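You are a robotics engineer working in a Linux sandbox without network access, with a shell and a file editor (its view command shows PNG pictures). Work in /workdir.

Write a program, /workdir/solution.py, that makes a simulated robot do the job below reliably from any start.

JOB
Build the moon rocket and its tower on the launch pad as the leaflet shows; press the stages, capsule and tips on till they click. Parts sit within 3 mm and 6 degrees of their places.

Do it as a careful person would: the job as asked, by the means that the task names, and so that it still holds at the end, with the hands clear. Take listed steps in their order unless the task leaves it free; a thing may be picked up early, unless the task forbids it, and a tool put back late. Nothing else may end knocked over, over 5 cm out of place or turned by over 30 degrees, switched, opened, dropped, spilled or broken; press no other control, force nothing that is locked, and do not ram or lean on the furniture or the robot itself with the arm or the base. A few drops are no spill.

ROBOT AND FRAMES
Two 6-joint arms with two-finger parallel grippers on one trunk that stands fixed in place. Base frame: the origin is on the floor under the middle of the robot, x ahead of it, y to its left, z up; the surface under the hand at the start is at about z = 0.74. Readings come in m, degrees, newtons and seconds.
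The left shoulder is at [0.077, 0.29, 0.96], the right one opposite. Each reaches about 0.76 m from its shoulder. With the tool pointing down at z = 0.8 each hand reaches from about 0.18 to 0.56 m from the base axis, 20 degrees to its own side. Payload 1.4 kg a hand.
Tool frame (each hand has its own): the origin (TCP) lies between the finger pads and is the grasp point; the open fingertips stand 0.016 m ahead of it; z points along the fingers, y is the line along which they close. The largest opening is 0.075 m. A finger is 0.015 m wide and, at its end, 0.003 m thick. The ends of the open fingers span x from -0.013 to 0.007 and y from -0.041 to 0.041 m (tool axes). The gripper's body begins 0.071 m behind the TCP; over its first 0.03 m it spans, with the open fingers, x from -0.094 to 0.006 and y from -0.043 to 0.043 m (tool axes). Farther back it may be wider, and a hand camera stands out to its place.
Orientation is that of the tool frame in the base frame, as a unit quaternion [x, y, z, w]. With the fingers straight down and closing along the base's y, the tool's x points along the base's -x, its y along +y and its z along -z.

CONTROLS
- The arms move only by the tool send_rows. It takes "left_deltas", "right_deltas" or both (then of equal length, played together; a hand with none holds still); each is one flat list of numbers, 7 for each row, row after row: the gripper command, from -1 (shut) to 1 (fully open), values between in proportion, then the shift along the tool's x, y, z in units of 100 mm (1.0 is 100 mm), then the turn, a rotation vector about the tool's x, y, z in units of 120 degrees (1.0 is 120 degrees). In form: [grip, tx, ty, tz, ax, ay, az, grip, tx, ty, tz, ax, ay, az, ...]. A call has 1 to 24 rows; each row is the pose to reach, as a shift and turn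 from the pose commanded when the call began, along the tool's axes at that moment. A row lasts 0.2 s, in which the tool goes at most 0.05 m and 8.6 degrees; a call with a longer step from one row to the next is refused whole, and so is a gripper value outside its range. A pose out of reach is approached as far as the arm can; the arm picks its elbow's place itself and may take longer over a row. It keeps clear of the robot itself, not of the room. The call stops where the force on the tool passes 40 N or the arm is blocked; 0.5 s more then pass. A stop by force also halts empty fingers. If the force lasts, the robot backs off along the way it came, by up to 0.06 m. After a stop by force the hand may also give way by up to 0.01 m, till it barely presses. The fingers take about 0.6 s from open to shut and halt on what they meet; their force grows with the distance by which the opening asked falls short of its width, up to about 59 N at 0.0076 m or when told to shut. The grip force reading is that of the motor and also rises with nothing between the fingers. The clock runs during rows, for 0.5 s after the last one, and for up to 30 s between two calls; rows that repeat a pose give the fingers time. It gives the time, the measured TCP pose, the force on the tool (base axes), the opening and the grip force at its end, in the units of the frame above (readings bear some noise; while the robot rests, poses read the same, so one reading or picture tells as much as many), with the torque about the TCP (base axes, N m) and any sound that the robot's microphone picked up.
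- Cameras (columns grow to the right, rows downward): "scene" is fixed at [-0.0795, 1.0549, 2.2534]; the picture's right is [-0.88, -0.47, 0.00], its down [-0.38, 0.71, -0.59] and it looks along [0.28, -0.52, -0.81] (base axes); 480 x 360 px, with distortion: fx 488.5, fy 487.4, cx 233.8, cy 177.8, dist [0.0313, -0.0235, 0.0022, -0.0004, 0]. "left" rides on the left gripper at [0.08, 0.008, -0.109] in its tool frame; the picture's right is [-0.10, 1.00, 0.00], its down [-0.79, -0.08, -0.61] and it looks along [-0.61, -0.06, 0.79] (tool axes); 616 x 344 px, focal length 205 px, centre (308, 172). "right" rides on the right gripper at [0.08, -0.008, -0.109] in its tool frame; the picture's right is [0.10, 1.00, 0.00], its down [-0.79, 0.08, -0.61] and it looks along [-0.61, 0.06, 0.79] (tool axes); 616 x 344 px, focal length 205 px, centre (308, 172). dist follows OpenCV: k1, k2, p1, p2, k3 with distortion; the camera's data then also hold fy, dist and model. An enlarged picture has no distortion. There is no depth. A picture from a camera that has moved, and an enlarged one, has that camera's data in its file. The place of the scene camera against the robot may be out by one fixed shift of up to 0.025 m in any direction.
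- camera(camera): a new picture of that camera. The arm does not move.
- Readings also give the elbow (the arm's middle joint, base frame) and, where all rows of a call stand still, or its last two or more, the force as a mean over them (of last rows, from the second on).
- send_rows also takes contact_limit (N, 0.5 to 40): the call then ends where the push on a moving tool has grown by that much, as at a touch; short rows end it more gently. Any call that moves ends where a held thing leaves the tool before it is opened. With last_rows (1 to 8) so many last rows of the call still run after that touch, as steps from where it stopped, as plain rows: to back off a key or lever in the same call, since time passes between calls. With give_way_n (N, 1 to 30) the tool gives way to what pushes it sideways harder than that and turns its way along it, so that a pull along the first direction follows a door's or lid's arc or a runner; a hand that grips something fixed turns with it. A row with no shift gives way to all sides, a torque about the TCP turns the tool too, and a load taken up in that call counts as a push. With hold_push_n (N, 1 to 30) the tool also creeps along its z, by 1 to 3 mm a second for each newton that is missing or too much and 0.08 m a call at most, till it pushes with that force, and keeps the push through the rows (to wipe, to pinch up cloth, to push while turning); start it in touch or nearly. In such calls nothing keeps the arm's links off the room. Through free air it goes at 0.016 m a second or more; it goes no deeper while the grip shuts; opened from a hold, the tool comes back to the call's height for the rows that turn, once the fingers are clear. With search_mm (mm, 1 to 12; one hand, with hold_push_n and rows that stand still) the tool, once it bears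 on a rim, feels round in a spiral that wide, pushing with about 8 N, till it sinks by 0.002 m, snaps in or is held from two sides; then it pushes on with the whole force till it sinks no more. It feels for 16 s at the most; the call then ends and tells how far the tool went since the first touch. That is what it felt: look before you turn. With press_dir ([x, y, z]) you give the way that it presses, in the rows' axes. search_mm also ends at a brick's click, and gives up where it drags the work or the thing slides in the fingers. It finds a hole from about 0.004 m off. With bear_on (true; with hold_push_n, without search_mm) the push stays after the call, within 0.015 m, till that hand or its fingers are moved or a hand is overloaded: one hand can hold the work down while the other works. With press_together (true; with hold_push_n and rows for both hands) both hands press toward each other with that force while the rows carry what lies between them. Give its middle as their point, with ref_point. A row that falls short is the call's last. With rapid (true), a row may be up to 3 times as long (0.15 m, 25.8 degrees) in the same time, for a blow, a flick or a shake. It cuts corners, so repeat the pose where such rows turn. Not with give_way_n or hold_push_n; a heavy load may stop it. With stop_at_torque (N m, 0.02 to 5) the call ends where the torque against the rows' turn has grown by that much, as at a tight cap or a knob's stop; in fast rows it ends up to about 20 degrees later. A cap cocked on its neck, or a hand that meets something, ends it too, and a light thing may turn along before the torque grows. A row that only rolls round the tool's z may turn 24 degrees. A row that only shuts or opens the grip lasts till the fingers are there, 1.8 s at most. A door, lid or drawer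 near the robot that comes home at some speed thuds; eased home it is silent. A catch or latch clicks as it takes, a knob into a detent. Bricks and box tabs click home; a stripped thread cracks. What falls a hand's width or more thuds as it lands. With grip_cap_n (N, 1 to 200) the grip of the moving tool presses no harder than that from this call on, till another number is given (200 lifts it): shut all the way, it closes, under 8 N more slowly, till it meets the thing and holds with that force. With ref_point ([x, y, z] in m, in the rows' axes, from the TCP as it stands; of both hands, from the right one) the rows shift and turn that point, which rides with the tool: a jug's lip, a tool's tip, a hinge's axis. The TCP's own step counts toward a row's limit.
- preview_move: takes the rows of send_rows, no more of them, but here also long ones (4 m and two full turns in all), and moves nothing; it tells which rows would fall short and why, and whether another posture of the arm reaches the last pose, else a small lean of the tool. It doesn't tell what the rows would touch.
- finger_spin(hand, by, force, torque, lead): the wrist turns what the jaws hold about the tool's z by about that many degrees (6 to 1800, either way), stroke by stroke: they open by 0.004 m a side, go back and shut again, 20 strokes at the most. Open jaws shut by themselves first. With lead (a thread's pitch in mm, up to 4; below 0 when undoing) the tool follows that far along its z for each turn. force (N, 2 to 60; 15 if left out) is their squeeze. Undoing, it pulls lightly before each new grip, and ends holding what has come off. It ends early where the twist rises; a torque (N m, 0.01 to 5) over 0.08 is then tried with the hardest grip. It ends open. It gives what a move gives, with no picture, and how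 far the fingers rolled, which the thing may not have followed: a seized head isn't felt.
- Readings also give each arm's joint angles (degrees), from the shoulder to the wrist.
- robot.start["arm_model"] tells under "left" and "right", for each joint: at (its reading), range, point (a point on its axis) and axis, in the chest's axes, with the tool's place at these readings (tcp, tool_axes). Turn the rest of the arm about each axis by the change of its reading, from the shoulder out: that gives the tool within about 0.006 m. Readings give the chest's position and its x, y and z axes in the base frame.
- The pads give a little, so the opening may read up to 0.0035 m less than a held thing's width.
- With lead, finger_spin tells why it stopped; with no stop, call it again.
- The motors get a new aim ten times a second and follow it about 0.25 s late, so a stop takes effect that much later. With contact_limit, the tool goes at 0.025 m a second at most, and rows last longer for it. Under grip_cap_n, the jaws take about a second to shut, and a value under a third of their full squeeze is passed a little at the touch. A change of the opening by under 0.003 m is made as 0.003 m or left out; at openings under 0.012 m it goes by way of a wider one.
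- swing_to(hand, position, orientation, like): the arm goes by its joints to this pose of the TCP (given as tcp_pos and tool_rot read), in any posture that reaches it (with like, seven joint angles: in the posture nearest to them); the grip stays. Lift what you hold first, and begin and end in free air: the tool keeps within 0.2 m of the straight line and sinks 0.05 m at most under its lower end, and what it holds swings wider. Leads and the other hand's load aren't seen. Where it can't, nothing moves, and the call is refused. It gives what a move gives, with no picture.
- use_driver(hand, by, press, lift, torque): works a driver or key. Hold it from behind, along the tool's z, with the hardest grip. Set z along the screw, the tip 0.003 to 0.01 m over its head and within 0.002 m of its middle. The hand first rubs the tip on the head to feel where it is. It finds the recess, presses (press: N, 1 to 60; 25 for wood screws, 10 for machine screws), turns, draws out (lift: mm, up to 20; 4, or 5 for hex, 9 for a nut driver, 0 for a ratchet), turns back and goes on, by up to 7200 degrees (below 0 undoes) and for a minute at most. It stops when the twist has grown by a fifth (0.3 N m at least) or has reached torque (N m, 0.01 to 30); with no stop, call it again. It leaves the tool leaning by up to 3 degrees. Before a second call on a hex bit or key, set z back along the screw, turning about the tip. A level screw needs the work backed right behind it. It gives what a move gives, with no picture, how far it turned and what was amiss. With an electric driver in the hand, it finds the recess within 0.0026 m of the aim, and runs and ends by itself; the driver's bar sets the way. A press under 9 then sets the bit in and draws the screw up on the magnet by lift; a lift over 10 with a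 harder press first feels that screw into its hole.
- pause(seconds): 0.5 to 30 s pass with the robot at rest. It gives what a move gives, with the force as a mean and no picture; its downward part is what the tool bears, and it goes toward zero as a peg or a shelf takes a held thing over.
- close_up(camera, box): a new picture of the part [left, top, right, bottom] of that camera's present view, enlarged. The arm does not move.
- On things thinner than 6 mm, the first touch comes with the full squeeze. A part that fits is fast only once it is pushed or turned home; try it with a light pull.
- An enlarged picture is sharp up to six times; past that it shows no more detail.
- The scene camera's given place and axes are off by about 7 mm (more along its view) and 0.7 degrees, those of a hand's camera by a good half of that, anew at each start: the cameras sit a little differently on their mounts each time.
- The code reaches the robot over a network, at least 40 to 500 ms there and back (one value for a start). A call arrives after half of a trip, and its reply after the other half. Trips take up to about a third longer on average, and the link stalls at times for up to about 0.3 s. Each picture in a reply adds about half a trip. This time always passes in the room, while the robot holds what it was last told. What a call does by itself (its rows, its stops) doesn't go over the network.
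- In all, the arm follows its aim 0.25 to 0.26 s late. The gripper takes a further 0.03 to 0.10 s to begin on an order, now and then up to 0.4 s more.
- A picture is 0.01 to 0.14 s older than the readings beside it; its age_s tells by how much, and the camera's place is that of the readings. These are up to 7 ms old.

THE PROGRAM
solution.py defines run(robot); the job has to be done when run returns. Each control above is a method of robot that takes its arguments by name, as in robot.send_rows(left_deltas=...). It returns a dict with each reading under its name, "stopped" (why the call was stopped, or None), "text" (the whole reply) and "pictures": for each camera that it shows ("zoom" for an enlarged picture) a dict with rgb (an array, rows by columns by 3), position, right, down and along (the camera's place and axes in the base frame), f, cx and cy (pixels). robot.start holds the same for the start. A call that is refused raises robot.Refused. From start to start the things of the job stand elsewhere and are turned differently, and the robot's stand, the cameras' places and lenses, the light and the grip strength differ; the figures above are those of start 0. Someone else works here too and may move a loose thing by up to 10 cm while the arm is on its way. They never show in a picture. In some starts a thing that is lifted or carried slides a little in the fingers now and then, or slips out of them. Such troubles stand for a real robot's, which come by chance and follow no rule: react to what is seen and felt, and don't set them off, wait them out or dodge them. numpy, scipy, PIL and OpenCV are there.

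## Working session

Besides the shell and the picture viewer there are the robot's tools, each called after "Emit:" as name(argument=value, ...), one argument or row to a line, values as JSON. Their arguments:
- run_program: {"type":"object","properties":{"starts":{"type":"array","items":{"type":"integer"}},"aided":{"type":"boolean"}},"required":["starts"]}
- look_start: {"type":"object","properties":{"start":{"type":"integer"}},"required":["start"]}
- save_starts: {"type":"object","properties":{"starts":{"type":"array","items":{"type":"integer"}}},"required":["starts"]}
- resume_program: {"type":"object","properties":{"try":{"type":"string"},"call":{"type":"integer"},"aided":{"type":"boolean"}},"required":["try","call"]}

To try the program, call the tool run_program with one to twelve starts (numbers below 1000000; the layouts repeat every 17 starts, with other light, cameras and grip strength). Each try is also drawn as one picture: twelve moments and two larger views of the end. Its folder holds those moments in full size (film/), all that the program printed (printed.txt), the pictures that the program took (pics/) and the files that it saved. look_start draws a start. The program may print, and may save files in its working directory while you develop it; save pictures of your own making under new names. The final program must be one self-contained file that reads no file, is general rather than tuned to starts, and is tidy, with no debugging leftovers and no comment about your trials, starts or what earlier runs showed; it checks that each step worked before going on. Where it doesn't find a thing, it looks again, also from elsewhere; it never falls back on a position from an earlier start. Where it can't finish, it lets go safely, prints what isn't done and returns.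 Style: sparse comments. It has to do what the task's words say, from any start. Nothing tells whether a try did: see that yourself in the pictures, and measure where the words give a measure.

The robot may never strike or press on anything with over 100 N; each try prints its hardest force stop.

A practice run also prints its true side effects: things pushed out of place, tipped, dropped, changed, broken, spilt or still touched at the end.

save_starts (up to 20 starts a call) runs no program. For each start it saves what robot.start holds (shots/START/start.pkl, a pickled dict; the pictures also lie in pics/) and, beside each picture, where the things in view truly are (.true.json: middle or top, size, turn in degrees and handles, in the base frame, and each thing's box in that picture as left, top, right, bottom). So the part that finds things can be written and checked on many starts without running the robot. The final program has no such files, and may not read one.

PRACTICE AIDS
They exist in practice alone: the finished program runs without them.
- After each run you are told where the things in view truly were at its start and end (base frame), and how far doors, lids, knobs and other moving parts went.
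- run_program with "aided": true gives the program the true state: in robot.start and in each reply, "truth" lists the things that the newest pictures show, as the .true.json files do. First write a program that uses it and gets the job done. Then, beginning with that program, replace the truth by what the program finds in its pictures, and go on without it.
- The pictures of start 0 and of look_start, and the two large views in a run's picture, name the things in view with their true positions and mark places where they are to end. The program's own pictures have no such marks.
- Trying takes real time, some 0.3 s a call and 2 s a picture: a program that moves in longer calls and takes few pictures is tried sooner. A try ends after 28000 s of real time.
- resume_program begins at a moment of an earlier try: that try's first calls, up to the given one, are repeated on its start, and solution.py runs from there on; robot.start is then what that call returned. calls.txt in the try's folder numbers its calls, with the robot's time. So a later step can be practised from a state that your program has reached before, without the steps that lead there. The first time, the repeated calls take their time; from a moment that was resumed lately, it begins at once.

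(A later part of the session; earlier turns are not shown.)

```bash
cd /workdir/dev; cat parts.py shapes.py devrun.py; cat tr.sh ed.py
```

```text
from shapes import *
from functools import lru_cache, reduce
from itertools import product

UPWARD, DOWNWARD, OUTWARD = (0, 1), (0, -1), (1, 0)
PINS = [(x, y) for x in (-36, 36) for y in (-17, 17)]
SOCKET = (78, 50)


def square(x, y, half):
    return [(x - half, y - half), (x + half, y - half), (x + half, y + half), (x - half, y + half)]


def peg(radius, foot, top, chamfer):
    return [(radius, foot), (radius, top - chamfer), (radius - chamfer, top)]


def pad_shape():
    s = Shape().box(-99.4, 99.4, -74.7, 74.7, -15.4, 0).box(-11, 11, -5.1, 5.1, 0, 10.5).circle(28.1, 0, UPWARD)
    for at in PINS:
        s.lathe([(4, 0), (4, 11.4)], at)
    for y in (-66, 66):
        s.line((-99, y, 0), (99, y, 0), EZ)
    return s.prism(square(*SOCKET, 15.85), 2, 0, 13.6).loop(square(*SOCKET, 11.4), 13.6)


def tail_shape():
    def whole(P):
        return (np.abs(P[:, 0]) > 2.3) | (P[:, 2] < 18)
    s = Shape().lathe([(22, 0), (22, 48)], keep=whole).circle(22, 8, OUTWARD).circle(19.9, 48, UPWARD, keep=whole)
    for y in (-1, 1):
        for x in (-2.25, 2.25):
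            s.line((x, y * 21.9, 18), (x, y * 21.9, 48), y * EY).line((x, y * 21.9, 48), (x, y * 19, 48), EZ, step=0.6)
        s.line((-2.25, y * 21.9, 18), (2.25, y * 21.9, 18), y * EY, step=1)
    return s


def fin_shape():
    s = Shape().prism([(-13.1, 0), (26, 0), (26, 22.7), (-1.6, 55), (-13.1, 55)], 0, -2, 2)
    s.lathe([(4, 18), (4, 35)], (0, -22), keep=lambda P: P[:, 1] < -18.6).box(-2, 2, -19, -13, 18, 35, False)
    for x in (-1, 1):
        for z, n in ((18, -EZ), (35, EZ)):
            s.line((2 * x, -18.5, z), (2 * x, -13.1, z), x * EX, n, step=1)
    return s


def booster_shape():
    s = Shape()
    for y in (-17, 17):
        s.lathe([(11, 0), (7.5, 12), (12.5, 12), (12.5, 122), *peg(6, 122, 137, 1.5)], (0, y))
    return s.box(-2.5, 2.5, -5, 5, 30, 40, False).box(-2.5, 2.5, -5, 5, 92, 102, False)


def first_shape():
    s = Shape().lathe([(17.2, 0), (18.8, 1.6), (18.8, 10), (22, 10), (22, 84), *peg(12, 84, 110, 2)])
    return s.circle(22, 30.5, OUTWARD).circle(22, 37, OUTWARD)


def yoke_shape():
    s = Shape().lathe([(22, 0), (22, 14)]).hole(13.8, 14)
    for at in PINS:
        s.lathe([(12.5, 0), (12.5, 4)], at).hole(7.7, 4, at)
        s.solid([(*p, z) for k in (0.5, 0.72) for p in square(*k * np.array(at), 2.5) for z in (0, 4)])
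    return s


def tip_shape():
    return Shape().lathe([(12.5, 0), (12.5, 13), (10.7, 21.2), (7, 29), (1.2, 35)]).circle(7.2, 0, DOWNWARD)


def second_shape():
    s = Shape().lathe([(22, 0), (22, 14), (17.5, 26), (17.5, 46), *peg(8, 46, 55, 1)])
    return s.circle(17.5, 34, OUTWARD).circle(17.5, 38, OUTWARD).circle(13.2, 0, DOWNWARD)


def capsule_shape():
    return Shape().lathe([(17.5, 0), (17.5, 11), (7.5, 27), *peg(3.5, 27, 34, 1)])


def spike_shape():
    return Shape().lathe([(7.5, 0), (7.5, 16), (4, 21), (1, 31)], smooth=30).circle(4.5, 0, DOWNWARD)


def tower_shape():
    return Shape().box(-11, 11, -11, 11, 0, 170)


FIN_STAND = Shape().box(-8.7, -2.9, -7.8, 26, 0, 10.2).box(2.9, 8.7, -7.8, 26, 0, 10.2).done()
MAT_PEGS = reduce(lambda s, at: s.lathe([(4, 0), (4, 9)], at), product((177, 212), (580, 670)), Shape()).done()
TOWER_STAND = Shape().box(-16, 16, -16, 16, 0, 13.5).done()

FINGER_OUTER = [(5.4, 2.9, 16), (6, 7.7, -12.5), (5.9, 25.5, -55)]
FINGER_INNER = [(5.4, 1.2, 16), (-7.6, 1.2, 20.3), (-24.1, 1.2, 0), (-36.7, 1.5, -20), (-59.2, 4.2, -35)]


@lru_cache(8)
def gripper_shape(width):
    """The fingers as their own camera sees them, and the body behind them."""
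    s = Shape().box(-95, 9, -width / MM / 2 - 30, width / MM / 2 + 30, -110, -60, False)
    for side in (-1, 1):
        outer, inner = ((np.array(line) + (0, width / MM / 2, 0)) * (1, side, 1) for line in (FINGER_OUTER, FINGER_INNER))
        for line in (outer, inner):
            for a, b in zip(line, line[1:]):
                s.line(a, b, EX, step=1.5 if a[2] > -5 else 3)
        face = np.c_[np.full(3, 6), np.full(3, side * width / MM / 2), outer[:, 2]]
        s.solid([*outer[:2], *face[:2], *inner[:3], (-30, side * width / MM / 2, -12)])
        s.solid([*outer[1:], *face[1:], *inner[2:], (-90, side * width / MM / 2, -62), outer[2] - (0, 0, 12)])
    return s.done()
from vis import *
from scipy.spatial import ConvexHull
from scipy.stats import theilslopes


class Shape:
    """A rigid body made of turned and flat-faced pieces, given in millimetres."""

    def __init__(self):
        self.solids, self.cones, self.rows, self.holes = [], [], [], []

    def line(self, a, b, n1, n2=None, step=2.0):
        a, b = np.array(a, float), np.array(b, float)
        k = max(1, int(round(norm(b - a) / step)))
        P = a + (b - a) * (np.arange(k)[:, None] + 0.5) / k
        self.rows.append(np.c_[P * MM, np.tile(np.r_[unit(b - a), unit(n1), unit(n1 if n2 is None else n2), 0], (k, 1))])
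        return self

    def circle(self, r, z, n1, n2=None, at=(0, 0), keep=None, faint=False):
        """n1 and n2 are the (outward, upward) normals of the faces that meet in it; a faint one shows only as a contour."""
        a = np.linspace(0, 2 * np.pi, max(16, int(np.pi * r)), endpoint=False) + 0.05
        out = np.c_[np.cos(a), np.sin(a), 0 * a]
        P = out * r + (*at, z)
        rows = np.c_[P * MM, np.cross(EZ, out), unit(out * n1[0] + EZ * n1[1]), unit(out * (n2 or n1)[0] + EZ * (n2 or n1)[1]), 0 * a + faint]
        self.rows.append(rows if keep is None else rows[keep(P)])
        return self

    def solid(self, points):
        planes = np.unique(np.round(ConvexHull(np.array(points, float) * MM).equations, 6), axis=0)
        self.solids.append((planes, np.array(points, float) * MM))
        return self

    def lathe(self, profile, at=(0, 0), smooth=25, keep=None):
        """The profile runs from the bottom to the top as (radius, height) pairs."""
        p = np.array([(0, profile[0][1]), *profile, (0, profile[-1][1])], float)
        d = unit(np.diff(p, axis=0))
        n = np.c_[d[:, 1], -d[:, 0]]
        ring = np.c_[np.cos(np.arange(12) * np.pi / 6), np.sin(np.arange(12) * np.pi / 6)]
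        piece = []
        for i in range(1, len(p) - 1):
            self.circle(*p[i], tuple(n[i - 1]), tuple(n[i]), at, keep, d[i - 1] @ d[i] > np.cos(rad(smooth)))
            if p[i + 1, 1] > p[i, 1]:
                self.cones.append(np.r_[at, p[i], p[i + 1]] * MM)
            piece.append(np.c_[ring * p[i, 0] + at, np.full(12, p[i, 1])])
            if i == len(p) - 2 or d[i - 1, 0] * d[i, 1] - d[i - 1, 1] * d[i, 0] < -1e-6:
                if np.ptp(np.vstack(piece)[:, 2]) > 0:
                    self.solid(np.vstack(piece))
                piece = piece[-1:]
        return self

    def prism(self, outline, axis, low, high, edges=True):
        """A convex outline, counter-clockwise about the given coordinate axis, drawn out along it."""
        ends = [np.roll(np.c_[np.full(len(outline), c), outline], axis, 1) for c in (low, high)]
        e = np.eye(3)[axis]
        side = unit(np.cross(np.roll(ends[0], -1, 0) - ends[0], e))
        for i in range(len(outline) if edges else 0):
            self.line(ends[0][i], ends[1][i], side[i - 1], side[i])
            for V, n in zip(ends, (-e, e)):
                self.line(V[i], V[(i + 1) % len(V)], side[i], n)
        return self.solid(np.vstack(ends))

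    def box(self, x0, x1, y0, y1, z0, z1, edges=True):
        return self.prism([(x0, y0), (x1, y0), (x1, y1), (x0, y1)], 2, z0, z1, edges)

    def hole(self, r, top, at=(0, 0)):
        self.holes.append(np.r_[at, r] * MM)
        return self.circle(r, top, (0, 1), at=at).circle(r, 0, (0, -1), at=at)

    def loop(self, corners, z, n=EZ):
        for a, b in zip(corners, corners[1:] + corners[:1]):
            self.line((*a, z), (*b, z), n)
        return self

    def done(self):
        self.edges = np.vstack(self.rows) if self.rows else np.zeros((0, 13))
        self.cones = np.array(self.cones).reshape(-1, 6)
        self.planes = np.vstack([s[0] for s in self.solids]).astype(np.float32)
        self.first = np.cumsum([0] + [len(s[0]) for s in self.solids[:-1]])
        self.points = np.vstack([s[1] for s in self.solids])
        self.low, self.high = self.points.min(0), self.points.max(0)
        self.middle = (self.low + self.high) / 2
        self.radius = norm(self.points - self.middle, axis=1).max()
        return self

    def distance(self, P):
        """A lower bound of each point's distance from the body; below 0 inside."""
        d = np.asarray(P, np.float32) @ self.planes[:, :3].T + self.planes[:, 3]
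        d = np.maximum.reduceat(d, self.first, axis=-1).min(-1)
        for x, y, r in self.holes:
            d = np.maximum(d, r - np.hypot(P[..., 0] - x, P[..., 1] - y))
        return d

    def hides(self, P, eye, slack=0.0004):
        """Which of the points lie behind the body as seen from the eye; all in the body's frame."""
        out = np.zeros(len(P), bool)
        d = P - eye
        t = np.clip((d @ (self.middle - eye)) / (d * d).sum(1), 0, 1)
        near = norm(eye + d * t[:, None] - self.middle, axis=1) < self.radius + max(0, -slack)
        if near.any():
            a = P[near].astype(np.float32) @ self.planes[:, :3].T + (self.planes[:, 3] + np.float32(slack))
            b = self.planes[:, :3] @ eye.astype(np.float32) + (self.planes[:, 3] + np.float32(slack))
            with np.errstate(divide='ignore', invalid='ignore'):
                t = a / (a - b)
            enter = np.maximum.reduceat(np.where(a > 0, np.where(b > 0, 2, t), 0), self.first, axis=1)
            leave = np.minimum.reduceat(np.where((b > 0) & (a <= 0), t, 1), self.first, axis=1)
            out[near] = (enter < leave).any(1)
        return out

    def outline(self, eye):
        """Points and directions of the edges and contours that face the eye."""
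        E = self.edges
        to_eye = unit(eye - E[:, :3])
        one, two = (E[:, 6:9] * to_eye).sum(1), (E[:, 9:12] * to_eye).sum(1)
        facing = np.where(E[:, 12], one * two < 0, np.maximum(one, two) > 0.03)
        P, D = [E[facing, :3]], [E[facing, 3:6]]
        for x, y, r0, z0, r1, z1 in self.cones:
            c = (r0 + (r1 - r0) * (eye[2] - z0) / (z1 - z0)) / np.hypot(eye[0] - x, eye[1] - y)
            if abs(c) < 0.98:
                k = max(1, int(np.hypot(z1 - z0, r1 - r0) / 0.0015))
                for a in np.arctan2(eye[1] - y, eye[0] - x) + np.array([-1, 1]) * np.arccos(c):
                    A, B = (np.array([x + r * np.cos(a), y + r * np.sin(a), z]) for r, z in ((r0, z0), (r1, z1)))
                    P.append(A + (B - A) * (np.arange(k)[:, None] + 0.5) / k)
                    D.append(np.tile(unit(B - A), (k, 1)))
        return np.vstack(P), np.vstack(D)


class Group:
    """Shapes that move as one; their poses are given in the group's frame."""

    def __init__(self, members, middle):
        self.members, self.middle = members, middle

    def outline(self, eye):
        lines = [(T, *shape.outline(apply(inv(T), eye))) for shape, T in self.members]
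        return np.vstack([apply(T, P) for T, P, _ in lines]), np.vstack([D @ T[:3, :3].T for T, _, D in lines])

    def hides(self, P, eye):
        return np.any([shape.hides(apply(inv(T), P), apply(inv(T), eye)) for shape, T in self.members], 0)


def visible_outline(shape, T, view, others=(), most=400):
    eye = view.T[:3, 3]
    P, D = shape.outline(apply(inv(T), eye))
    W = apply(T, P)
    uv = view.project(W)
    keep = np.nonzero((uv > 3).all(1) & (uv < (view.w - 4, view.h - 4)).all(1) & ((W - eye) @ view.T[:3, 2] > 0.02))[0]
    keep = keep[np.linspace(0, len(keep) - 1, min(len(keep), 2 * most)).astype(int)]
    keep = keep[~shape.hides(P[keep], apply(inv(T), eye))]
    for other, To, *slack in (*others, *view.near):
        keep = keep[~other.hides(apply(inv(To), W[keep]), apply(inv(To), eye), *slack)]
    keep = keep[np.linspace(0, len(keep) - 1, min(len(keep), most)).astype(int)]
    return P[keep], D[keep]


def edge_profiles(view, uv, n, reach):
    """Edge strength along each normal, within reach pixels either way; also the step between samples."""
    step = max(1.0, reach / 7)
    image = view.blurred(step)
    k = np.arange(-int(np.ceil(reach / step)) - 2, int(np.ceil(reach / step)) + 3) * step
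    at = (uv[:, None] + n[:, None] * k[:, None]).astype(np.float32)
    side = (n[:, None, ::-1] * (1, -1) * 1.3 * step).astype(np.float32)
    v = sum(cv2.remap(image, at + s * side, None, cv2.INTER_LINEAR, borderMode=cv2.BORDER_REPLICATE) for s in (-1, 0, 1)) / 3
    level = cv2.blur(v, (7, 1), borderType=cv2.BORDER_REPLICATE)[:, 1:-1] + 18
    g = (v[:, 2:] - v[:, :-2]) / level
    mean = g.mean(2)
    return np.sqrt(mean ** 2 + 3 * ((g - mean[..., None]) ** 2).sum(2)), k[1:-1], step


def find_edges(view, uv, n, reach):
    """Offsets and strengths of the three best edges on each normal."""
    g, k, step = edge_profiles(view, uv, n, reach)
    a, b, c = g[:, :-2], g[:, 1:-1], g[:, 2:]
    peak = np.where((b >= a) & (b > c), b, 0)
    offset = k[1:-1] + step * 0.5 * (a - c) / np.minimum(a - 2 * b + c, -1e-6)
    best = np.argsort(-peak, axis=1)[:, :3]
    peak, offset = np.take_along_axis(peak, best, 1), np.take_along_axis(offset, best, 1)
    power = peak ** 2 / (peak ** 2 + 0.07 ** 2) * np.sqrt(peak / (peak.max(1, keepdims=True) + 1e-6))
    return np.where(peak > 0, offset, 0), power


def edge_rows(shape, T, view, P, D):
    W = apply(T, P)
    uv = view.project(W)
    tangent = view.project(W + 1e-4 * D @ T[:3, :3].T) - uv
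    n = unit(tangent)[:, ::-1] * (1, -1)
    Pc = apply(inv(view.T), W)
    g = np.c_[n, -(n * Pc[:, :2]).sum(1) / Pc[:, 2]] * (view.f / Pc[:, 2:]) @ view.T[:3, :3].T
    seen = np.clip(norm(tangent, axis=1) / 1e-4 * Pc[:, 2] / view.f, 0, 1)
    return uv, n, np.c_[g, np.cross(W - apply(T, shape.middle), g)], seen


class Fit:
    def __init__(self, T, score, count, cov):
        self.T, self.score, self.count, self.cov = T, score, count, cov


def fit_pose(shape, T, views, spread=(0.01,) * 3 + (0.2,) * 3, reach=0.005, others=(), most=300, axes=None, fine=2.5):
    """Moves the shape till its outline lies on the pictures' edges. spread: how far the first guess may be out."""
    T0, centre = T, shape.middle
    A = np.kron(np.eye(2), np.eye(3) if axes is None else axes)
    prior = A @ np.diag(np.asarray(spread, float) ** -2) @ A.T
    scale = [v.f / norm(apply(T, centre) - v.T[:3, 3]) for v in views]
    steps = max(1, int(np.ceil(np.log(max(reach * max(scale) / fine, 1.01)) / np.log(1.7))))
    H, hit, count = prior, 0.0, 0.0
    for it in range(steps + 2):
        if it in (0, 2, steps):
            samples = [visible_outline(shape, T, v, others, most if it >= steps else most // 2) for v in views]
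        J, offset, power, width, seen = [], [], [], [], []
        for v, (P, D), s in zip(views, samples, scale):
            if len(P) > 5:
                px = max(fine, reach * s / 1.7 ** it) if it < steps else fine
                uv, n, rows, w = edge_rows(shape, T, v, P, D)
                o, p = find_edges(v, uv, n, px)
                J.append(rows), offset.append(o), power.append(p), width.append(np.full(len(P), px)), seen.append(w)
        if not J:
            return Fit(T0, 0.0, 0, np.linalg.inv(prior))
        J, offset, power, width, seen = map(np.concatenate, (J, offset, power, width, seen))
        back = gap(T @ shift(*centre), T0 @ shift(*centre))
        x = np.zeros(6)
        for narrow in (0.6, 0.4, 0.28, 0.22):
            sigma = width * narrow
            like = power * np.exp(-0.5 * ((offset - (J @ x)[:, None]) / sigma[:, None]) ** 2)
            total = like.sum(1)
            w = seen * total / (total + 0.15) / (sigma ** 2 + 0.5) / 6
            H = prior + (J.T * w) @ J
            x = np.linalg.solve(H, prior @ back + J.T @ (w * (like * offset).sum(1) / (total + 1e-9)))
        T = moved(T @ shift(*centre), x) @ shift(*-centre)
        hit = (power * np.exp(-0.5 * ((offset - (J @ x)[:, None]) / 0.8) ** 2)).max(1) @ seen
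        count = seen.sum()
    return Fit(T, hit / max(count, 1), count, np.linalg.inv(H))


def fit_round(shape, T, enough, steps, *args):
    """The best fit from the pose and, as long as none scores enough, from shifted ones."""
    best = fit_pose(shape, T, *args)
    for step in steps:
        if best.score < enough:
            best = max(best, fit_pose(shape, shift(*step) @ T, *args), key=lambda fit: fit.score)
    return best
"""Development wrapper: tracing, overlays and checkpoints round the real program."""
import os,sys,json,pickle,time,traceback,io
os.environ['OMP_NUM_THREADS']=os.environ['OPENBLAS_NUM_THREADS']='1'
import job as J, arm as A, tools, cv2, numpy as np
from job import *
cv2.setNumThreads(1)
np.set_printoptions(precision=1,suppress=True,linewidth=200)
class Spy:
    def __init__(s,robot): s.robot=robot; s.start=robot.start; s.n=0; s.truth={}; s.Refused=robot.Refused; s.t=0
    def __getattr__(s,name):
        f=getattr(s.robot,name)
        def call(**k):
            s.n+=1; r=f(**k); s.last=r; s.t=r.get('time',s.t)
            if r.get('truth'): s.truth=r['truth']; watch(r['truth'])
            if name in('send_rows','pause'):
                t=[l for l in r['text'].split('\n') if not l.startswith(('left_','right_','time','chest','left ','right ','stops so far'))]
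                if r['stopped'] or t: log('   !!',r['stopped'],t)
            return r
        return call
OUT=None; SPY=None; CFG={}; SEEN={}; TOLD={}
def watch(truth):
    th=truth if isinstance(truth,list) else truth.get('things',[])
    for t in th:
        if 'centre' in t: SEEN[t['name']]=t
    pad=[t for n,t in SEEN.items() if 'pad' in n]
    for t in th if pad else ():
        if 'centre' not in t: continue
        p=pad[0]; n=t['name']
        if t is p: v=np.r_[np.array(t['centre'])*1000,t['yaw'],t['tilt']]
        else: v=np.r_[turn(2,rad(-p['yaw']))[:3,:3]@(np.array(t['centre'])-p['centre'])*1000,wrap(t['yaw']-p['yaw'],360),t['tilt']]
        flat=any(k in n for k in('fin','tail','pad','tower','yoke','pair'))
        if (t is p or np.abs(v[:2]).max()<100 and v[2]<300) and (n not in TOLD or (np.abs(v-TOLD[n])*(1,1,1,0.7*flat,0.7)).max()>1.9):
            TOLD[n]=v; log('   true',n,v)
def log(*a):
    print('%4d'%SPY.n,*a,file=OUT,flush=True)
def mm(v): return np.r_[v[:3]*1000,deg(v[3:])] if len(v)==6 else np.asarray(v)*1000
KINDS={k.name:k for k in KIT}; SHAPES={id(k.shape):k.name for k in KIT}
class P(pickle.Pickler):
    def persistent_id(s,o):
        if isinstance(o,Kind): return ('k',o.name)
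        if isinstance(o,Step): return ('s',STEPS.index(o))
        if isinstance(o,Spy): return ('r',0)
class U(pickle.Unpickler):
    def persistent_load(s,p): return {'k':lambda:KINDS[p[1]],'s':lambda:STEPS[p[1]],'r':lambda:SPY}[p[0]]()
def wrapm(cls,name,before=None,after=None):
    f=getattr(cls,name)
    def g(*a,**k):
        if before: before(*a,**k)
        r=f(*a,**k)
        if after: after(r,*a,**k)
        return r
    setattr(cls,name,g)
def truth_of(name,near):
    from t4 import NAME
    th=SPY.truth if isinstance(SPY.truth,list) else SPY.truth.get('things',[])
    c=[t for t in th if t['name'] in NAME and NAME[t['name']].name==name]
    if not c: return ''
    t=min(c,key=lambda t:norm(near-t['centre'])); return 'true %s y%s t%s'%(mm(np.array(t['centre'])-near),t['yaw'],t['tilt'])
def install():
    os.makedirs('ov',exist_ok=True); os.makedirs('ck',exist_ok=True)
    def fitted(r,shape,T,views,*a,depth=2,**k):
        who=sys._getframe(depth).f_code.co_name; name=SHAPES.get(id(shape),'group')
        log('  fit',who,name,'sc %.2f n %d'%(r.score,r.count),'d',mm(gap(T@shift(*shape.middle),r.T@shift(*shape.middle))),'sd',mm(np.sqrt(np.diag(r.cov)))[:3],truth_of(name,apply(r.T,shape.middle)))
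        oth=a[2] if len(a)>2 else k.get('others',())
        cv2.imwrite('ov/%04d_%s_%s.jpg'%(SPY.n,who,name.replace(' ','')),tools.draw(views[-1],[(shape,r.T)],1,0.8,oth),[1,80])
        if CFG.get('keep'):
            vs=[v.posed(v.T) for v in views]
            for v in vs: v.cache={}
            with open('ov/%04d_%s_%s.pkl'%(SPY.n,who,name.replace(' ','')),'wb') as f: P(f).dump((shape,T,vs,a,k))
    wrapm(J,'fit_pose',after=fitted); wrapm(J,'fit_round',after=lambda r,shape,T,enough,steps,*a:fitted(r,shape,T,*a,depth=3)); wrapm(A,'fit_round',after=lambda r,*a:log('EYE %.2f'%r.score))
    def ck(job,*a,**k):
        with open('ck/%d.pkl'%SPY.n,'wb') as f: P(f).dump(job)
    def planned(m,pl,T,*a,**k):
        tilt=lambda T:deg(np.arccos(-T[2,2]))*(1 if T[2,0]>0 else -1)
        log('PLAN t%.0f cpu%.0f'%(SPY.t,time.process_time()),pl.kind.name,mm(T[:3,3]),m and '%s cost %.1f w%.0f tilt %.0f->%.0f %s H%s'%(m.arm.hand,m.cost,m.width*1000,tilt(m.start@m.H),tilt((m.start if m.end is None else m.end)@m.H),'visit' if m.end is None else 'seat' if m.rest is None else 'rest %s %.0f'%(mm(m.rest[:3,3]),deg(np.arccos(m.rest[2,2]))),mm(m.H[:3,3])))
    wrapm(Job,'put_by',lambda job,thing,*a:log('PUTBY',thing.kind.name,len(a)))
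    wrapm(Job,'advance',ck); wrapm(Planner,'plan',after=planned); wrapm(Planner,'visit',after=planned)
    for n in ('seat','set_down','seek','press_home'): wrapm(Job,n,lambda job,*a,n=n,**k:log(n))
    def at(tag):
        def f(r,arm,T,*a,**k): log('  '+tag,'err',mm(gap(T,arm.tool())),'F',arm.force,'w %.1f'%(arm.width*1000),*([np.array(a[0])[-1]] if tag=='push' else []))
        return f
    for n in ('line','settle','push'): wrapm(Arm,n,after=at(n))
    wrapm(Arm,'grip',after=lambda r,arm,*a,**k:log('  grip %.1f -> %.1f'%(arm.opening*1000,arm.width*1000),'f',SPY.last[arm.hand+'_gripper_force']))
    wrapm(Job,'go',after=lambda r,job,arm,*a,**k:log('  go',arm.hand,deg(arm.q).round()))
    wrapm(Arm,'recalibrate',after=lambda r,arm,vs:log('  cal n%d'%len(arm.cal.seen),mm(gap(vs[0].T,r[0].T))))
    wrapm(Job,'lower',after=lambda r,job,arm,aim,step:log('LOWER',step.kind.name,r,mm(gap(aim,arm.tool()@arm.hold))))
    wrapm(Job,'search',after=lambda r,job,*a:log('SEARCH',[(t.kind.name,mm(t.T[:3,3]).round(),round(deg(np.arccos(t.T[2,2].clip(-1,1))))) for t in r] if len(r)<5 else len(r),'lost',[t.kind.name for t in job.things if t.lost]))
    wrapm(Job,'confirm',after=lambda r,job,arm,thing,step:log('DONE',step.kind.name,job.clicked()))
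    wrapm(Setback,'__init__',lambda s,*a:log('SETBACK',*a))
def run(robot,main):
    global OUT,SPY
    OUT=open('trace.txt','w'); SPY=Spy(robot)
    if os.path.exists('/workdir/dev/cfg.json'): CFG.update(json.load(open('/workdir/dev/cfg.json')))
    install(); job=None
    if robot.start.get('time',1)>0.01:
        job=U(open(CFG['resume'],'rb')).load(); SPY.n=int(os.path.basename(CFG['resume'])[:-4])
    try: main(SPY,job,CFG)
    except Exception:
        traceback.print_exc(file=OUT); print(traceback.format_exc()[-400:])
    pickle.dump(A.LOG,open('log.pkl','wb'))
    log('END t%.0f cpu%.0f'%(SPY.t,time.process_time()))
#!/bin/bash
# brief view of a run's traces
for d in /workdir/runs/$1_start*; do echo "== $(basename $d) $(tail -1 $d/trace.txt | cut -c1-60) done $(grep -c DONE $d/trace.txt) plans $(grep -c PLAN $d/trace.txt)"; grep -E 'SETBACK|SEARCH \[|thud|stopped|press_home|Error|Impasse|None$' $d/trace.txt | cut -c1-${2:-130} | head -${3:-25}; done
def sub(p,pairs):
    s=open(p).read()
    for a,b in pairs:
        assert s.count(a)==1,(p,a,s.count(a)); s=s.replace(a,b)
    open(p,'w').write(s)
```

```bash
cd /workdir; grep -v '    true ' runs/034_start63/trace.txt | grep -E 'PLAN|LOWER|SETBACK|DONE|SEARCH|PUTBY|heard|stopped|Impasse' | tail -40 | cut -c1-260; echo ------; grep -v '    true ' runs/034_start64/trace.txt | grep -E 'PLAN|LOWER|SETBACK|DONE|SEARCH|PUTBY|heard|stopped|Impasse' | tail -20 | cut -c1-260
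```

```text
 255 LOWER booster pair True [ 0.3 -0.3 -0.4 -0.  -0.3  0. ]
 261 DONE booster pair False
 261 PLAN t464 cpu28 first stage [583.3 512.1 770. ] left cost 5.5 w24 tilt -33->-33 rest [507.5 -72.4 770. ] 90 H[-10.4   0.   95.2]
 288 PLAN t523 cpu30 first stage [507.3 -72.4 770. ] right cost 3.0 w44 tilt -38->52 rest [450.  60. 748.] 0 H[ 4.2  0.  79.4]
 315 PLAN t578 cpu31 first stage [451.3  62.1 748. ] left cost 1.3 w44 tilt -23->-23 seat H[-3.2  0.  80.2]
 341 LOWER first stage True [-0.5 -0.4  3.4 -0.1  0.1 -0.2]
 350 SETBACK the first stage is not home yet
 350 PLAN t644 cpu32 first stage [491.3 190.  805. ] left cost 1.9 w27 tilt 8->8 visit H[ -0.7   0.  100.2]
 365    !! None ['heard: snap']
 368 PLAN t677 cpu33 yoke [350.1   7.1 748.1] left cost 2.1 w44 tilt -8->-15 seat H[-3.7 -1.  21.4]
 397 LOWER yoke True [ 0.1 -0.1 -0.1  0.1  0.  -0.1]
 403 DONE yoke False
 403 PLAN t745 cpu40 booster tip [485.  -22.8 762.8] right cost 5.1 w25 tilt -19->-19 rest [ 488.6 -134.9  762.8] 101 H[-9.   0.   0.6]
 426 PLAN t797 cpu43 booster tip [ 489.6 -134.8  762.8] left cost 3.5 w25 tilt -49->52 seat H[ 9.7  0.  19.7]
 451 LOWER booster tip True [-0.1  1.1  3.5  0.  -0.1  0.1]
 460 SETBACK the booster tip is not home yet
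 460 PLAN t865 cpu44 booster tip [451.9 178.6 893.8] left cost 1.5 w8 tilt -7->-7 visit H[-0.6  2.1 47.9]
 472    !! None ['heard: snap']
 474 PLAN t895 cpu50 booster tip [641.5 -37.9 762.8] right cost 7.3 w34 tilt -33->-24 rest [ 488.6 -134.9  762.8] 101 H[-12.3   8.7  20.6]
 485    !! stopped in row 1 (right hand): the held thing left the tool; the commanded pose is now the measured one ['stopped in row 1 (right hand): the held thing left the tool; the commanded pose is now the measured one']
 487 SETBACK the fingers closed beside the booster tip
 488 PLAN t928 cpu57 booster tip [642.6 -37.  762.4] right cost 8.3 w34 tilt -48->-38 rest [538.6 -94.9 762.8] 101 H[-10.8  10.9  22.7]
 492 SETBACK the booster tip is not where it was
 511 SEARCH [('booster tip', array([705.,  32., 755.]), 101)] lost []
 511 PLAN t965 cpu65 booster tip [704.9  32.4 754.8] None
 511 PLAN t965 cpu70 booster tip [ 612.4 -151.9  762.8] right cost 5.5 w25 tilt -34->-34 rest [380.   22.8 762.8] 101 H[-8.5  0.  -0.9]
 538 PLAN t1032 cpu74 booster tip [379.5  21.8 762.8] left cost 3.9 w25 tilt -41->60 seat H[10.8  0.  18.4]
 569 LOWER booster tip True [ 0.8 -0.7  1.7 -0.6  0.3  0.1]
 578 SETBACK the booster tip is not home yet
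 578 PLAN t1113 cpu74 booster tip [456.3 210.7 893.4] left cost 1.4 w8 tilt 7->7 visit H[-0.6 -2.1 47.9]
 594    !! None ['heard: snap']
 595    !! stopped in row 6 (left hand): the held thing left the tool; the commanded pose is now the measured one ['stopped in row 6 (left hand): the held thing left the tool; the commanded pose is now the measured one']
 599 PLAN t1154 cpu80 booster tip [ 515.3 -277.1  754.8] right cost 5.1 w25 tilt -41->39 rest [380. -10. 748.] 0 H[10.8  0.  16.4]
 624 PLAN t1211 cpu82 booster tip [380.6  -7.6 748. ] left cost 2.1 w25 tilt -23->-22 seat H[-5.9  0.  22.6]
 652 LOWER booster tip True [ 2.6 -0.2  1.  -0.  -0.7 -0.1]
 655    !! None ['heard: snap']
 661 DONE booster tip True
 661 PLAN t1282 cpu89 booster tip [704.9  32.4 754.8] None
    raise Impasse('the %s cannot be brought to its seat' % step.kind.name)
arm.Impasse: the booster tip cannot be brought to its seat
------
 615 LOWER booster tip True [ 1.4 -0.2 -0.1  0.4 -0.5 -0.3]
 624 SETBACK the booster tip is not home yet
 624 PLAN t1061 cpu66 booster tip [428.2 174.3 893.1] left cost 1.4 w8 tilt -8->-8 visit H[-0.6  2.1 47.9]
 641    !! None ['heard: snap']
 644 PLAN t1097 cpu68 second stage [ 409.9 -252.1  773.6] right cost 3.8 w35 tilt -0->-15 rest [443.6 -23.6 771.7] 98 H[-5.2  0.  32.8]
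 669 PLAN t1145 cpu70 second stage [443.5 -23.8 771.7] left cost 2.6 w35 tilt -30->67 seat H[ 5.2  0.  43.2]
 695 LOWER second stage True [ 0.3 -0.2  1.  -0.8 -0.3  0.2]
 704 SETBACK the second stage is not home yet
 704 PLAN t1209 cpu71 second stage [461.7 193.9 903.4] left cost 1.4 w19 tilt -16->-16 visit H[-0.9  0.  62.3]
 719    !! None ['heard: snap']
 722 PLAN t1240 cpu75 capsule [697.5  24.  748. ] left cost 6.9 w7 tilt -52->-53 seat H[-10.5   0.   42.3]
 737 SETBACK the capsule has shifted in the fingers
 744 PLAN t1284 cpu80 capsule [652. 190. 748.] left cost 4.4 w35 tilt -30->-30 seat H[-6.1  0.  19.6]
 748 SETBACK the capsule is not where it was
 768 SEARCH [('capsule', array([703.,  23., 748.]), 0)] lost []
 768 PLAN t1317 cpu85 capsule [703.5  22.8 748.1] left cost 9.8 w7 tilt -53->-53 seat H[-10.5   0.   42.3]
 779    !! None ['heard: crash']
    self.take(reply, chunk[:-1] + read_joints(reply, self.hand) - chunk[-1] if far and not reply['stopped'] else ())
    raise Impasse('something has broken')
arm.Impasse: something has broken
```

```bash
cd /workdir; grep -v '    true ' runs/034_start63/trace.txt | awk '$1>=474 && $1<=511' | cut -c1-220; echo ------; grep -v '    true ' runs/034_start64/trace.txt | awk '$1>=722' | cut -c1-220 | head -80; grep -E 'PUTBY|PLAN' runs/034_start64/trace.txt | head -5
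```

```text
 474   line err [-0.3 -0.2  0.7  0.  -0.2 -0.1] F [-1.6  1.  -1.7] w 13.7
 474 PLAN t895 cpu50 booster tip [641.5 -37.9 762.8] right cost 7.3 w34 tilt -33->-24 rest [ 488.6 -134.9  762.8] 101 H[-12.3   8.7  20.6]
 475   go left [ 50. -20. 115.  50.  -0.  -0.]
 476   go right [26. 57. 62. 24.  4. 10.]
 478   cal n11 [ 0.1 -0.1  0.3  0.  -0.1  0. ]
 479   fit measure booster tip sc 0.81 n 68 d [ 0.  -0.1 -0.8  0.3  0.5  0.2] sd [0.6 0.2 0.4] true [2.2 0.1 0.4] y92.0 t101
 480   line err [-0.7  1.6  1.5  0.   0.   0.3] F [-1.9 -2.  -0.3] w 41.2
 482   fit measure booster tip sc 0.79 n 67 d [ 1.1  1.   0.5 -0.2 -0.3 -0.3] sd [0.5 0.2 0.2] true [ 1.1 -0.9 -0.1] y92.0 t101
 483   line err [-0.3 -0.5  0.9 -0.  -0.1 -0.1] F [-3.2 -1.7  0.7] w 41.2
 484   line err [-0.4 -0.6  1.5  0.1 -0.2 -0.1] F [-2.3 -0.1  0.4] w 41.2
 484   settle err [-0.4 -0.6  1.5  0.1 -0.2 -0.1] F [-2.3 -0.1  0.4] w 41.2
 485    !! stopped in row 1 (right hand): the held thing left the tool; the commanded pose is now the measured one ['stopped in row 1 (right hand): the held thing left the tool; the commanded pose is now the measured one
 486   grip 0.0 -> 0.0 f 29.4
 487   grip 40.4 -> 40.0 f 0.1
 487 SETBACK the fingers closed beside the booster tip
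 488   line err [-0.4  0.1 -4.  -0.1  0.3  0.1] F [ 2.7  0.6 -0.6] w 40.0
 488 PLAN t928 cpu57 booster tip [642.6 -37.  762.4] right cost 8.3 w34 tilt -48->-38 rest [538.6 -94.9 762.8] 101 H[-10.8  10.9  22.7]
 489   go right [28. 47. 91. -9.  8. 10.]
 491   cal n12 [-0.3 -0.1 -0.2  0.   0.   0. ]
 492   fit measure booster tip sc 0.17 n 67 d [-6.4 -0.1  0.  -0.3 -0.5  1.9] sd [1.1 0.5 0.4] true [83.5 42.2 -8.1] y87.0 t101
 492 SETBACK the booster tip is not where it was
 492 seek
 493   go right [ 17.  39.  71.  33. -13.  97.]
 498   cal n13 [-0.  -0.2 -0.3 -0.   0.  -0. ]
 500   go right [  22.   32.   91.   18.  -24. -101.]
 505   cal n14 [-0.  -0.  -0.2  0.   0.   0. ]
 506   go right [  37.   34.   95.   19.   19. -104.]
 511   cal n15 [-0.1 -0.  -0.1 -0.   0.  -0. ]
 511   fit measure booster tip sc 0.19 n 227 d [-1.9 -1.4  0.1 -0.3 -0.4  1. ] sd [0.3 0.3 0.5] true [79.  43.5 -8.2] y87.0 t101
 511   fit measure launch tower sc 0.64 n 568 d [ 0.2  0.6  0.   0.1  0.1 -0.7] sd [0.1 0.1 0.1] true [ 1.6 -0.6 -0. ] y-90.0 t0
 511   fit measure second stage sc 0.70 n 475 d [ 0.3  0.6 -0.3 -0.1 -0.1 -0.3] sd [0.1 0.2 0.3] true [ 1.5 -0.5  0.4] y-85.0 t98
 511   fit measure booster tip sc 0.81 n 117 d [ 0.5  0.2 -0.1 -0.  -0.  -0.4] sd [0.3 0.2 0.7] true [ 1.8  0.4 -0.3] y-58.0 t101
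 511 SEARCH [('booster tip', array([705.,  32., 755.]), 101)] lost []
 511 PLAN t965 cpu65 booster tip [704.9  32.4 754.8] None
 511 PLAN t965 cpu70 booster tip [ 612.4 -151.9  762.8] right cost 5.5 w25 tilt -34->-34 rest [380.   22.8 762.8] 101 H[-8.5  0.  -0.9]
------
 722   line err [-0.9  0.4 -1.1 -0.1 -0.2 -0.1] F [ 1.1 -0.4 -0.9] w 25.2
 722 PLAN t1240 cpu75 capsule [697.5  24.  748. ] left cost 6.9 w7 tilt -52->-53 seat H[-10.5   0.   42.3]
 723   go left [-26.  59.  65.  -0.  -7.  -6.]
 725   cal n37 [ 0.1 -0.1  0.1 -0.  -0.  -0. ]
 726   fit measure capsule sc 0.70 n 121 d [ 0.2  0.1 -0.7  0.1 -0.5 -0. ] sd [0.5 0.2 0.2] true [ 9.3 -1.1  0.7] y-11.0 t0
 727   line err [-1.4 -1.6  0.2 -0.4  0.1 -0.1] F [-5.8  2.3  1.3] w 28.1
 730   fit measure capsule sc 0.72 n 116 d [ 0.4 -0.   0.2 -0.1  0.1 -0. ] sd [0.4 0.2 0.1] true [ 8.9 -1.   0.5] y-11.0 t0
 731   line err [ 0.4 -0.4  1.2 -0.2 -0.1  0.1] F [-3.8  1.   0.7] w 28.1
 732   line err [ 1.4 -0.3  2.3 -0.2 -0.1 -0.1] F [ 1.7 -1.3  0. ] w 28.1
 732   settle err [ 1.4 -0.3  2.3 -0.2 -0.1 -0.1] F [ 1.7 -1.3  0. ] w 28.1
 733   grip 5.5 -> 7.0 f 0.0
 734   line err [-1.3 -1.9 -3.1  0.1  0.5 -0. ] F [ 5.4 -2.  -0.2] w 7.0
 735   line err [-1.   1.5 -3.7  0.3  0.3  0.2] F [ 5.  -1.2  0.2] w 7.0
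 737   fit check_hold capsule sc 0.09 n 87 d [-0.4  0.   0.3  0.1 -0.3  0. ] sd [1.  0.4 0.4] true [ 34.  -10.3 -40.7] y-7.0 t0
 737   fit check_hold capsule sc 0.13 n 85 d [ 0.4 -0.1  1.  -1.4 -3.  -0.1] sd [1.5 0.6 0.6] true [ 33.2 -10.2 -41.4] y-7.0 t0
 737   fit check_hold capsule sc 0.15 n 83 d [ 0.6 -0.4  1.8  0.5  3.1  0. ] sd [1.4 0.6 0.5] true [ 28.5  -8.3 -38.6] y-7.0 t0
 737   fit check_hold capsule sc 0.12 n 104 d [ 0.3  0.9  0.3  0.1 -2.2  0. ] sd [1.  0.4 0.4] true [ 35.2 -11.9 -34.8] y-7.0 t0
 737   fit check_hold capsule sc 0.16 n 80 d [-1.3  0.5 -0.2  2.2  0.6 -0. ] sd [1.8 0.7 0.5] true [ 30.   -9.1 -43.8] y-7.0 t0
 737   fit check_hold capsule sc 0.14 n 82 d [ 0.2 -0.9  1.4  1.3  0.2 -0.2] sd [1.3 0.5 0.4] true [ 38.3 -11.1 -39.9] y-7.0 t0
 737   fit check_hold capsule sc 0.13 n 84 d [ 1.  -0.1  1.4  1.1  1.6 -0.1] sd [1.5 0.7 0.5] true [ 33.  -10.4 -36.3] y-7.0 t0
 737   fit check_hold capsule sc 0.12 n 98 d [ 0.4  0.   0.5 -1.7 -0.3  0.3] sd [1.1 0.5 0.4] true [ 40.  -12.8 -33.1] y-7.0 t0
 737   fit check_hold capsule sc 0.13 n 75 d [ 0.2 -0.2  0.4 -0.1 -1.7 -0.1] sd [1.7 0.7 0.6] true [ 33.4 -10.1 -42.5] y-7.0 t0
 737   fit check_hold capsule sc 0.12 n 86 d [-1.3  0.3 -0.7  1.2 -4.2  0.7] sd [1.4 0.5 0.4] true [ 30.4  -9.  -42.7] y-7.0 t0
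 737   fit check_hold capsule sc 0.12 n 84 d [-0.8 -0.6  0.5  0.3 -2.8  0.3] sd [1.7 0.7 0.6] true [ 25.5  -6.6 -40.2] y-7.0 t0
 737   fit check_hold capsule sc 0.13 n 102 d [ 0.8 -1.4 -1.1  2.1 -3.8  0.9] sd [1.1 0.4 0.4] true [ 30.3  -8.  -36.4] y-7.0 t0
 737   fit check_hold capsule sc 0.11 n 79 d [-3.8  0.7 -0.6 -3.5 -3.3 -0.6] sd [1.4 0.5 0.3] true [ 28.1  -7.7 -46.4] y-7.0 t0
 737   fit check_hold capsule sc 0.19 n 95 d [-1.5  0.4  2.1 -5.3 -5.4  1.3] sd [0.9 0.4 0.3] true [ 46.9 -14.8 -39.8] y-7.0 t0
 737   fit check_hold capsule sc 0.10 n 81 d [ 0.1  0.3  2.8 -4.1 -6.   0.7] sd [1.5 0.8 0.5] true [ 40.8 -13.1 -36.9] y-7.0 t0
 737   fit check_hold capsule sc 0.14 n 103 d [ 0.4  0.1 -1.4  0.4 -2.1 -0.5] sd [1.  0.4 0.4] true [ 46.9 -15.3 -30.3] y-7.0 t0
 737   fit check_hold capsule sc 0.18 n 101 d [-0.9 -0.3 -0.4 -2.2 -2.4  0.6] sd [1.  0.4 0.3] true [ 41.3 -12.4 -40.9] y-7.0 t0
 737   fit check_hold capsule sc 0.10 n 79 d [-0.9  0.4 -0.3 -0.2  0.3 -0.2] sd [1.4 0.6 0.4] true [ 25.3  -7.4 -48.4] y-7.0 t0
 737   fit check_hold capsule sc 0.14 n 83 d [-0.1 -0.6 -2.1 -1.5  1.3 -0.9] sd [1.8 0.7 0.6] true [ 20.   -4.9 -43. ] y-7.0 t0
 737   fit check_hold capsule sc 0.12 n 85 d [-0.5 -0.3 -0.5 -1.2 -1.6 -0.4] sd [1.8 0.7 0.5] true [ 26.8  -7.4 -42.3] y-7.0 t0
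 737   fit check_hold capsule sc 0.16 n 78 d [-0.1  1.1 -0.5  1.7  0.   0.8] sd [1.6 0.5 0.4] true [ 19.6  -6.4 -51.8] y-7.0 t0
 737 SETBACK the capsule has shifted in the fingers
 737 set_down
 738   go left [-0. 57. 64. 24. 40. 45.]
 740   cal n38 [-0.1 -0.   0.1  0.   0.   0. ]
 741   line err [-0.8 -2.1  1.6 -0.1 -0.3 -0.3] F [-2.3  0.9  0.8] w 7.0
 742   line err [ 1.9 -0.   3.1 -0.  -0.1  0.2] F [-1.5 -0.3 -0.5] w 7.0
 743   grip 21.0 -> 21.1 f 0.0
 744   line err [-0.7  0.5 -4.  -0.   0.4  0.2] F [ 3.5 -0.6 -0.4] w 21.1
 744 PLAN t1284 cpu80 capsule [652. 190. 748.] left cost 4.4 w35 tilt -30->-30 seat H[-6.1  0.  19.6]
 745   go left [-9. 60. 55. 34.  8. 17.]
 747   cal n39 [-0.1  0.   0.   0.   0.   0. ]
 748   fit measure capsule sc 0.14 n 124 d [ 2.8  0.6 -0.  -0.3  0.7  0. ] sd [0.6 0.4 0.5] true [  58.2 -168.6    0. ] y-7.0 t0
 748 SETBACK the capsule is not where it was
 748 seek
 750   go left [ 12.  47.  70.  52.  28. -93.]
 755   cal n40 [-0.1  0.  -0.1 -0.   0.  -0. ]
 756   go left [-10.  45.  51.  50.   3. -52.]
 761   cal n41 [-0.  0. -0.  0. -0.  0.]
 762   go left [ 3. 44. 66. 36. 32. 76.]
 768   cal n42 [-0.  0.  0.  0. -0.  0.]
 768   fit measure capsule sc 0.12 n 429 d [ 1.4 -1.2 -0.6 -0.2 -0.6  0. ] sd [0.2 0.2 0.3] true [  59.6 -166.8    0.6] y-7.0 t0
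 768 SEARCH [('capsule', array([703.,  23., 748.]), 0)] lost []
 768 PLAN t1317 cpu85 capsule [703.5  22.8 748.1] left cost 9.8 w7 tilt -53->-53 seat H[-10.5   0.   42.3]
 769   go left [-26.  61.  63.   1.  -8.  -6.]
 771   cal n43 [-0.  0.  0. -0. -0. -0.]
 772   fit measure capsule sc 0.70 n 118 d [ 0.9  0.2 -0.4 -0.2 -0.5 -0.6] sd [0.5 0.2 0.2] true [ 8.7 -1.   0.3] y-7.0 t0
 773   line err [ 0.6 -0.6  2.6 -0.2 -0.   0.2] F [-5.8  3.   1.7] w 23.9
 775   fit measure capsule sc 0.72 n 116 d [-0.2  0.3 -0.3 -0.1  0.2 -0. ] sd [0.4 0.2 0.1] true [ 8.9 -1.3  0.6] y-7.0 t0
 776   line err [ 0.3 -0.3  2.6 -0.3 -0.3  0. ] F [-4.3  1.9  0.7] w 23.9
 777   line err [ 0.9  0.3  1.8 -0.1 -0.1  0.1] F [-3.3  1.4  1.1] w 23.9
 777   settle err [ 0.9  0.3  1.8 -0.1 -0.1  0.1] F [-3.3  1.4  1.1] w 23.9
 778   grip 5.5 -> 10.9 f 0.1
 779    !! None ['heard: crash']
Traceback (most recent call last):
  File "/workdir/dev/devrun.py", line 97, in run
    try: main(SPY,job,CFG)
         ~~~~^^^^^^^^^^^^^
  File "solution.py", line 9, in main
    job.do(step)
    ~~~~~~^^^^^^
  File "/workdir/dev/job.py", line 492, in do
    self.advance(step, shunned)
    ~~~~~~~~~~~~^^^^^^^^^^^^^^^
  File "/workdir/dev/devrun.py", line 49, in g
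    r=f(*a,**k)
  File "/workdir/dev/job.py", line 479, in advance
  76 PLAN t96 cpu19 tail unit [465.3 349.2 748. ] left cost 1.1 w44 tilt -8->-8 seat H[ 1.4  1.1 43.8]
```

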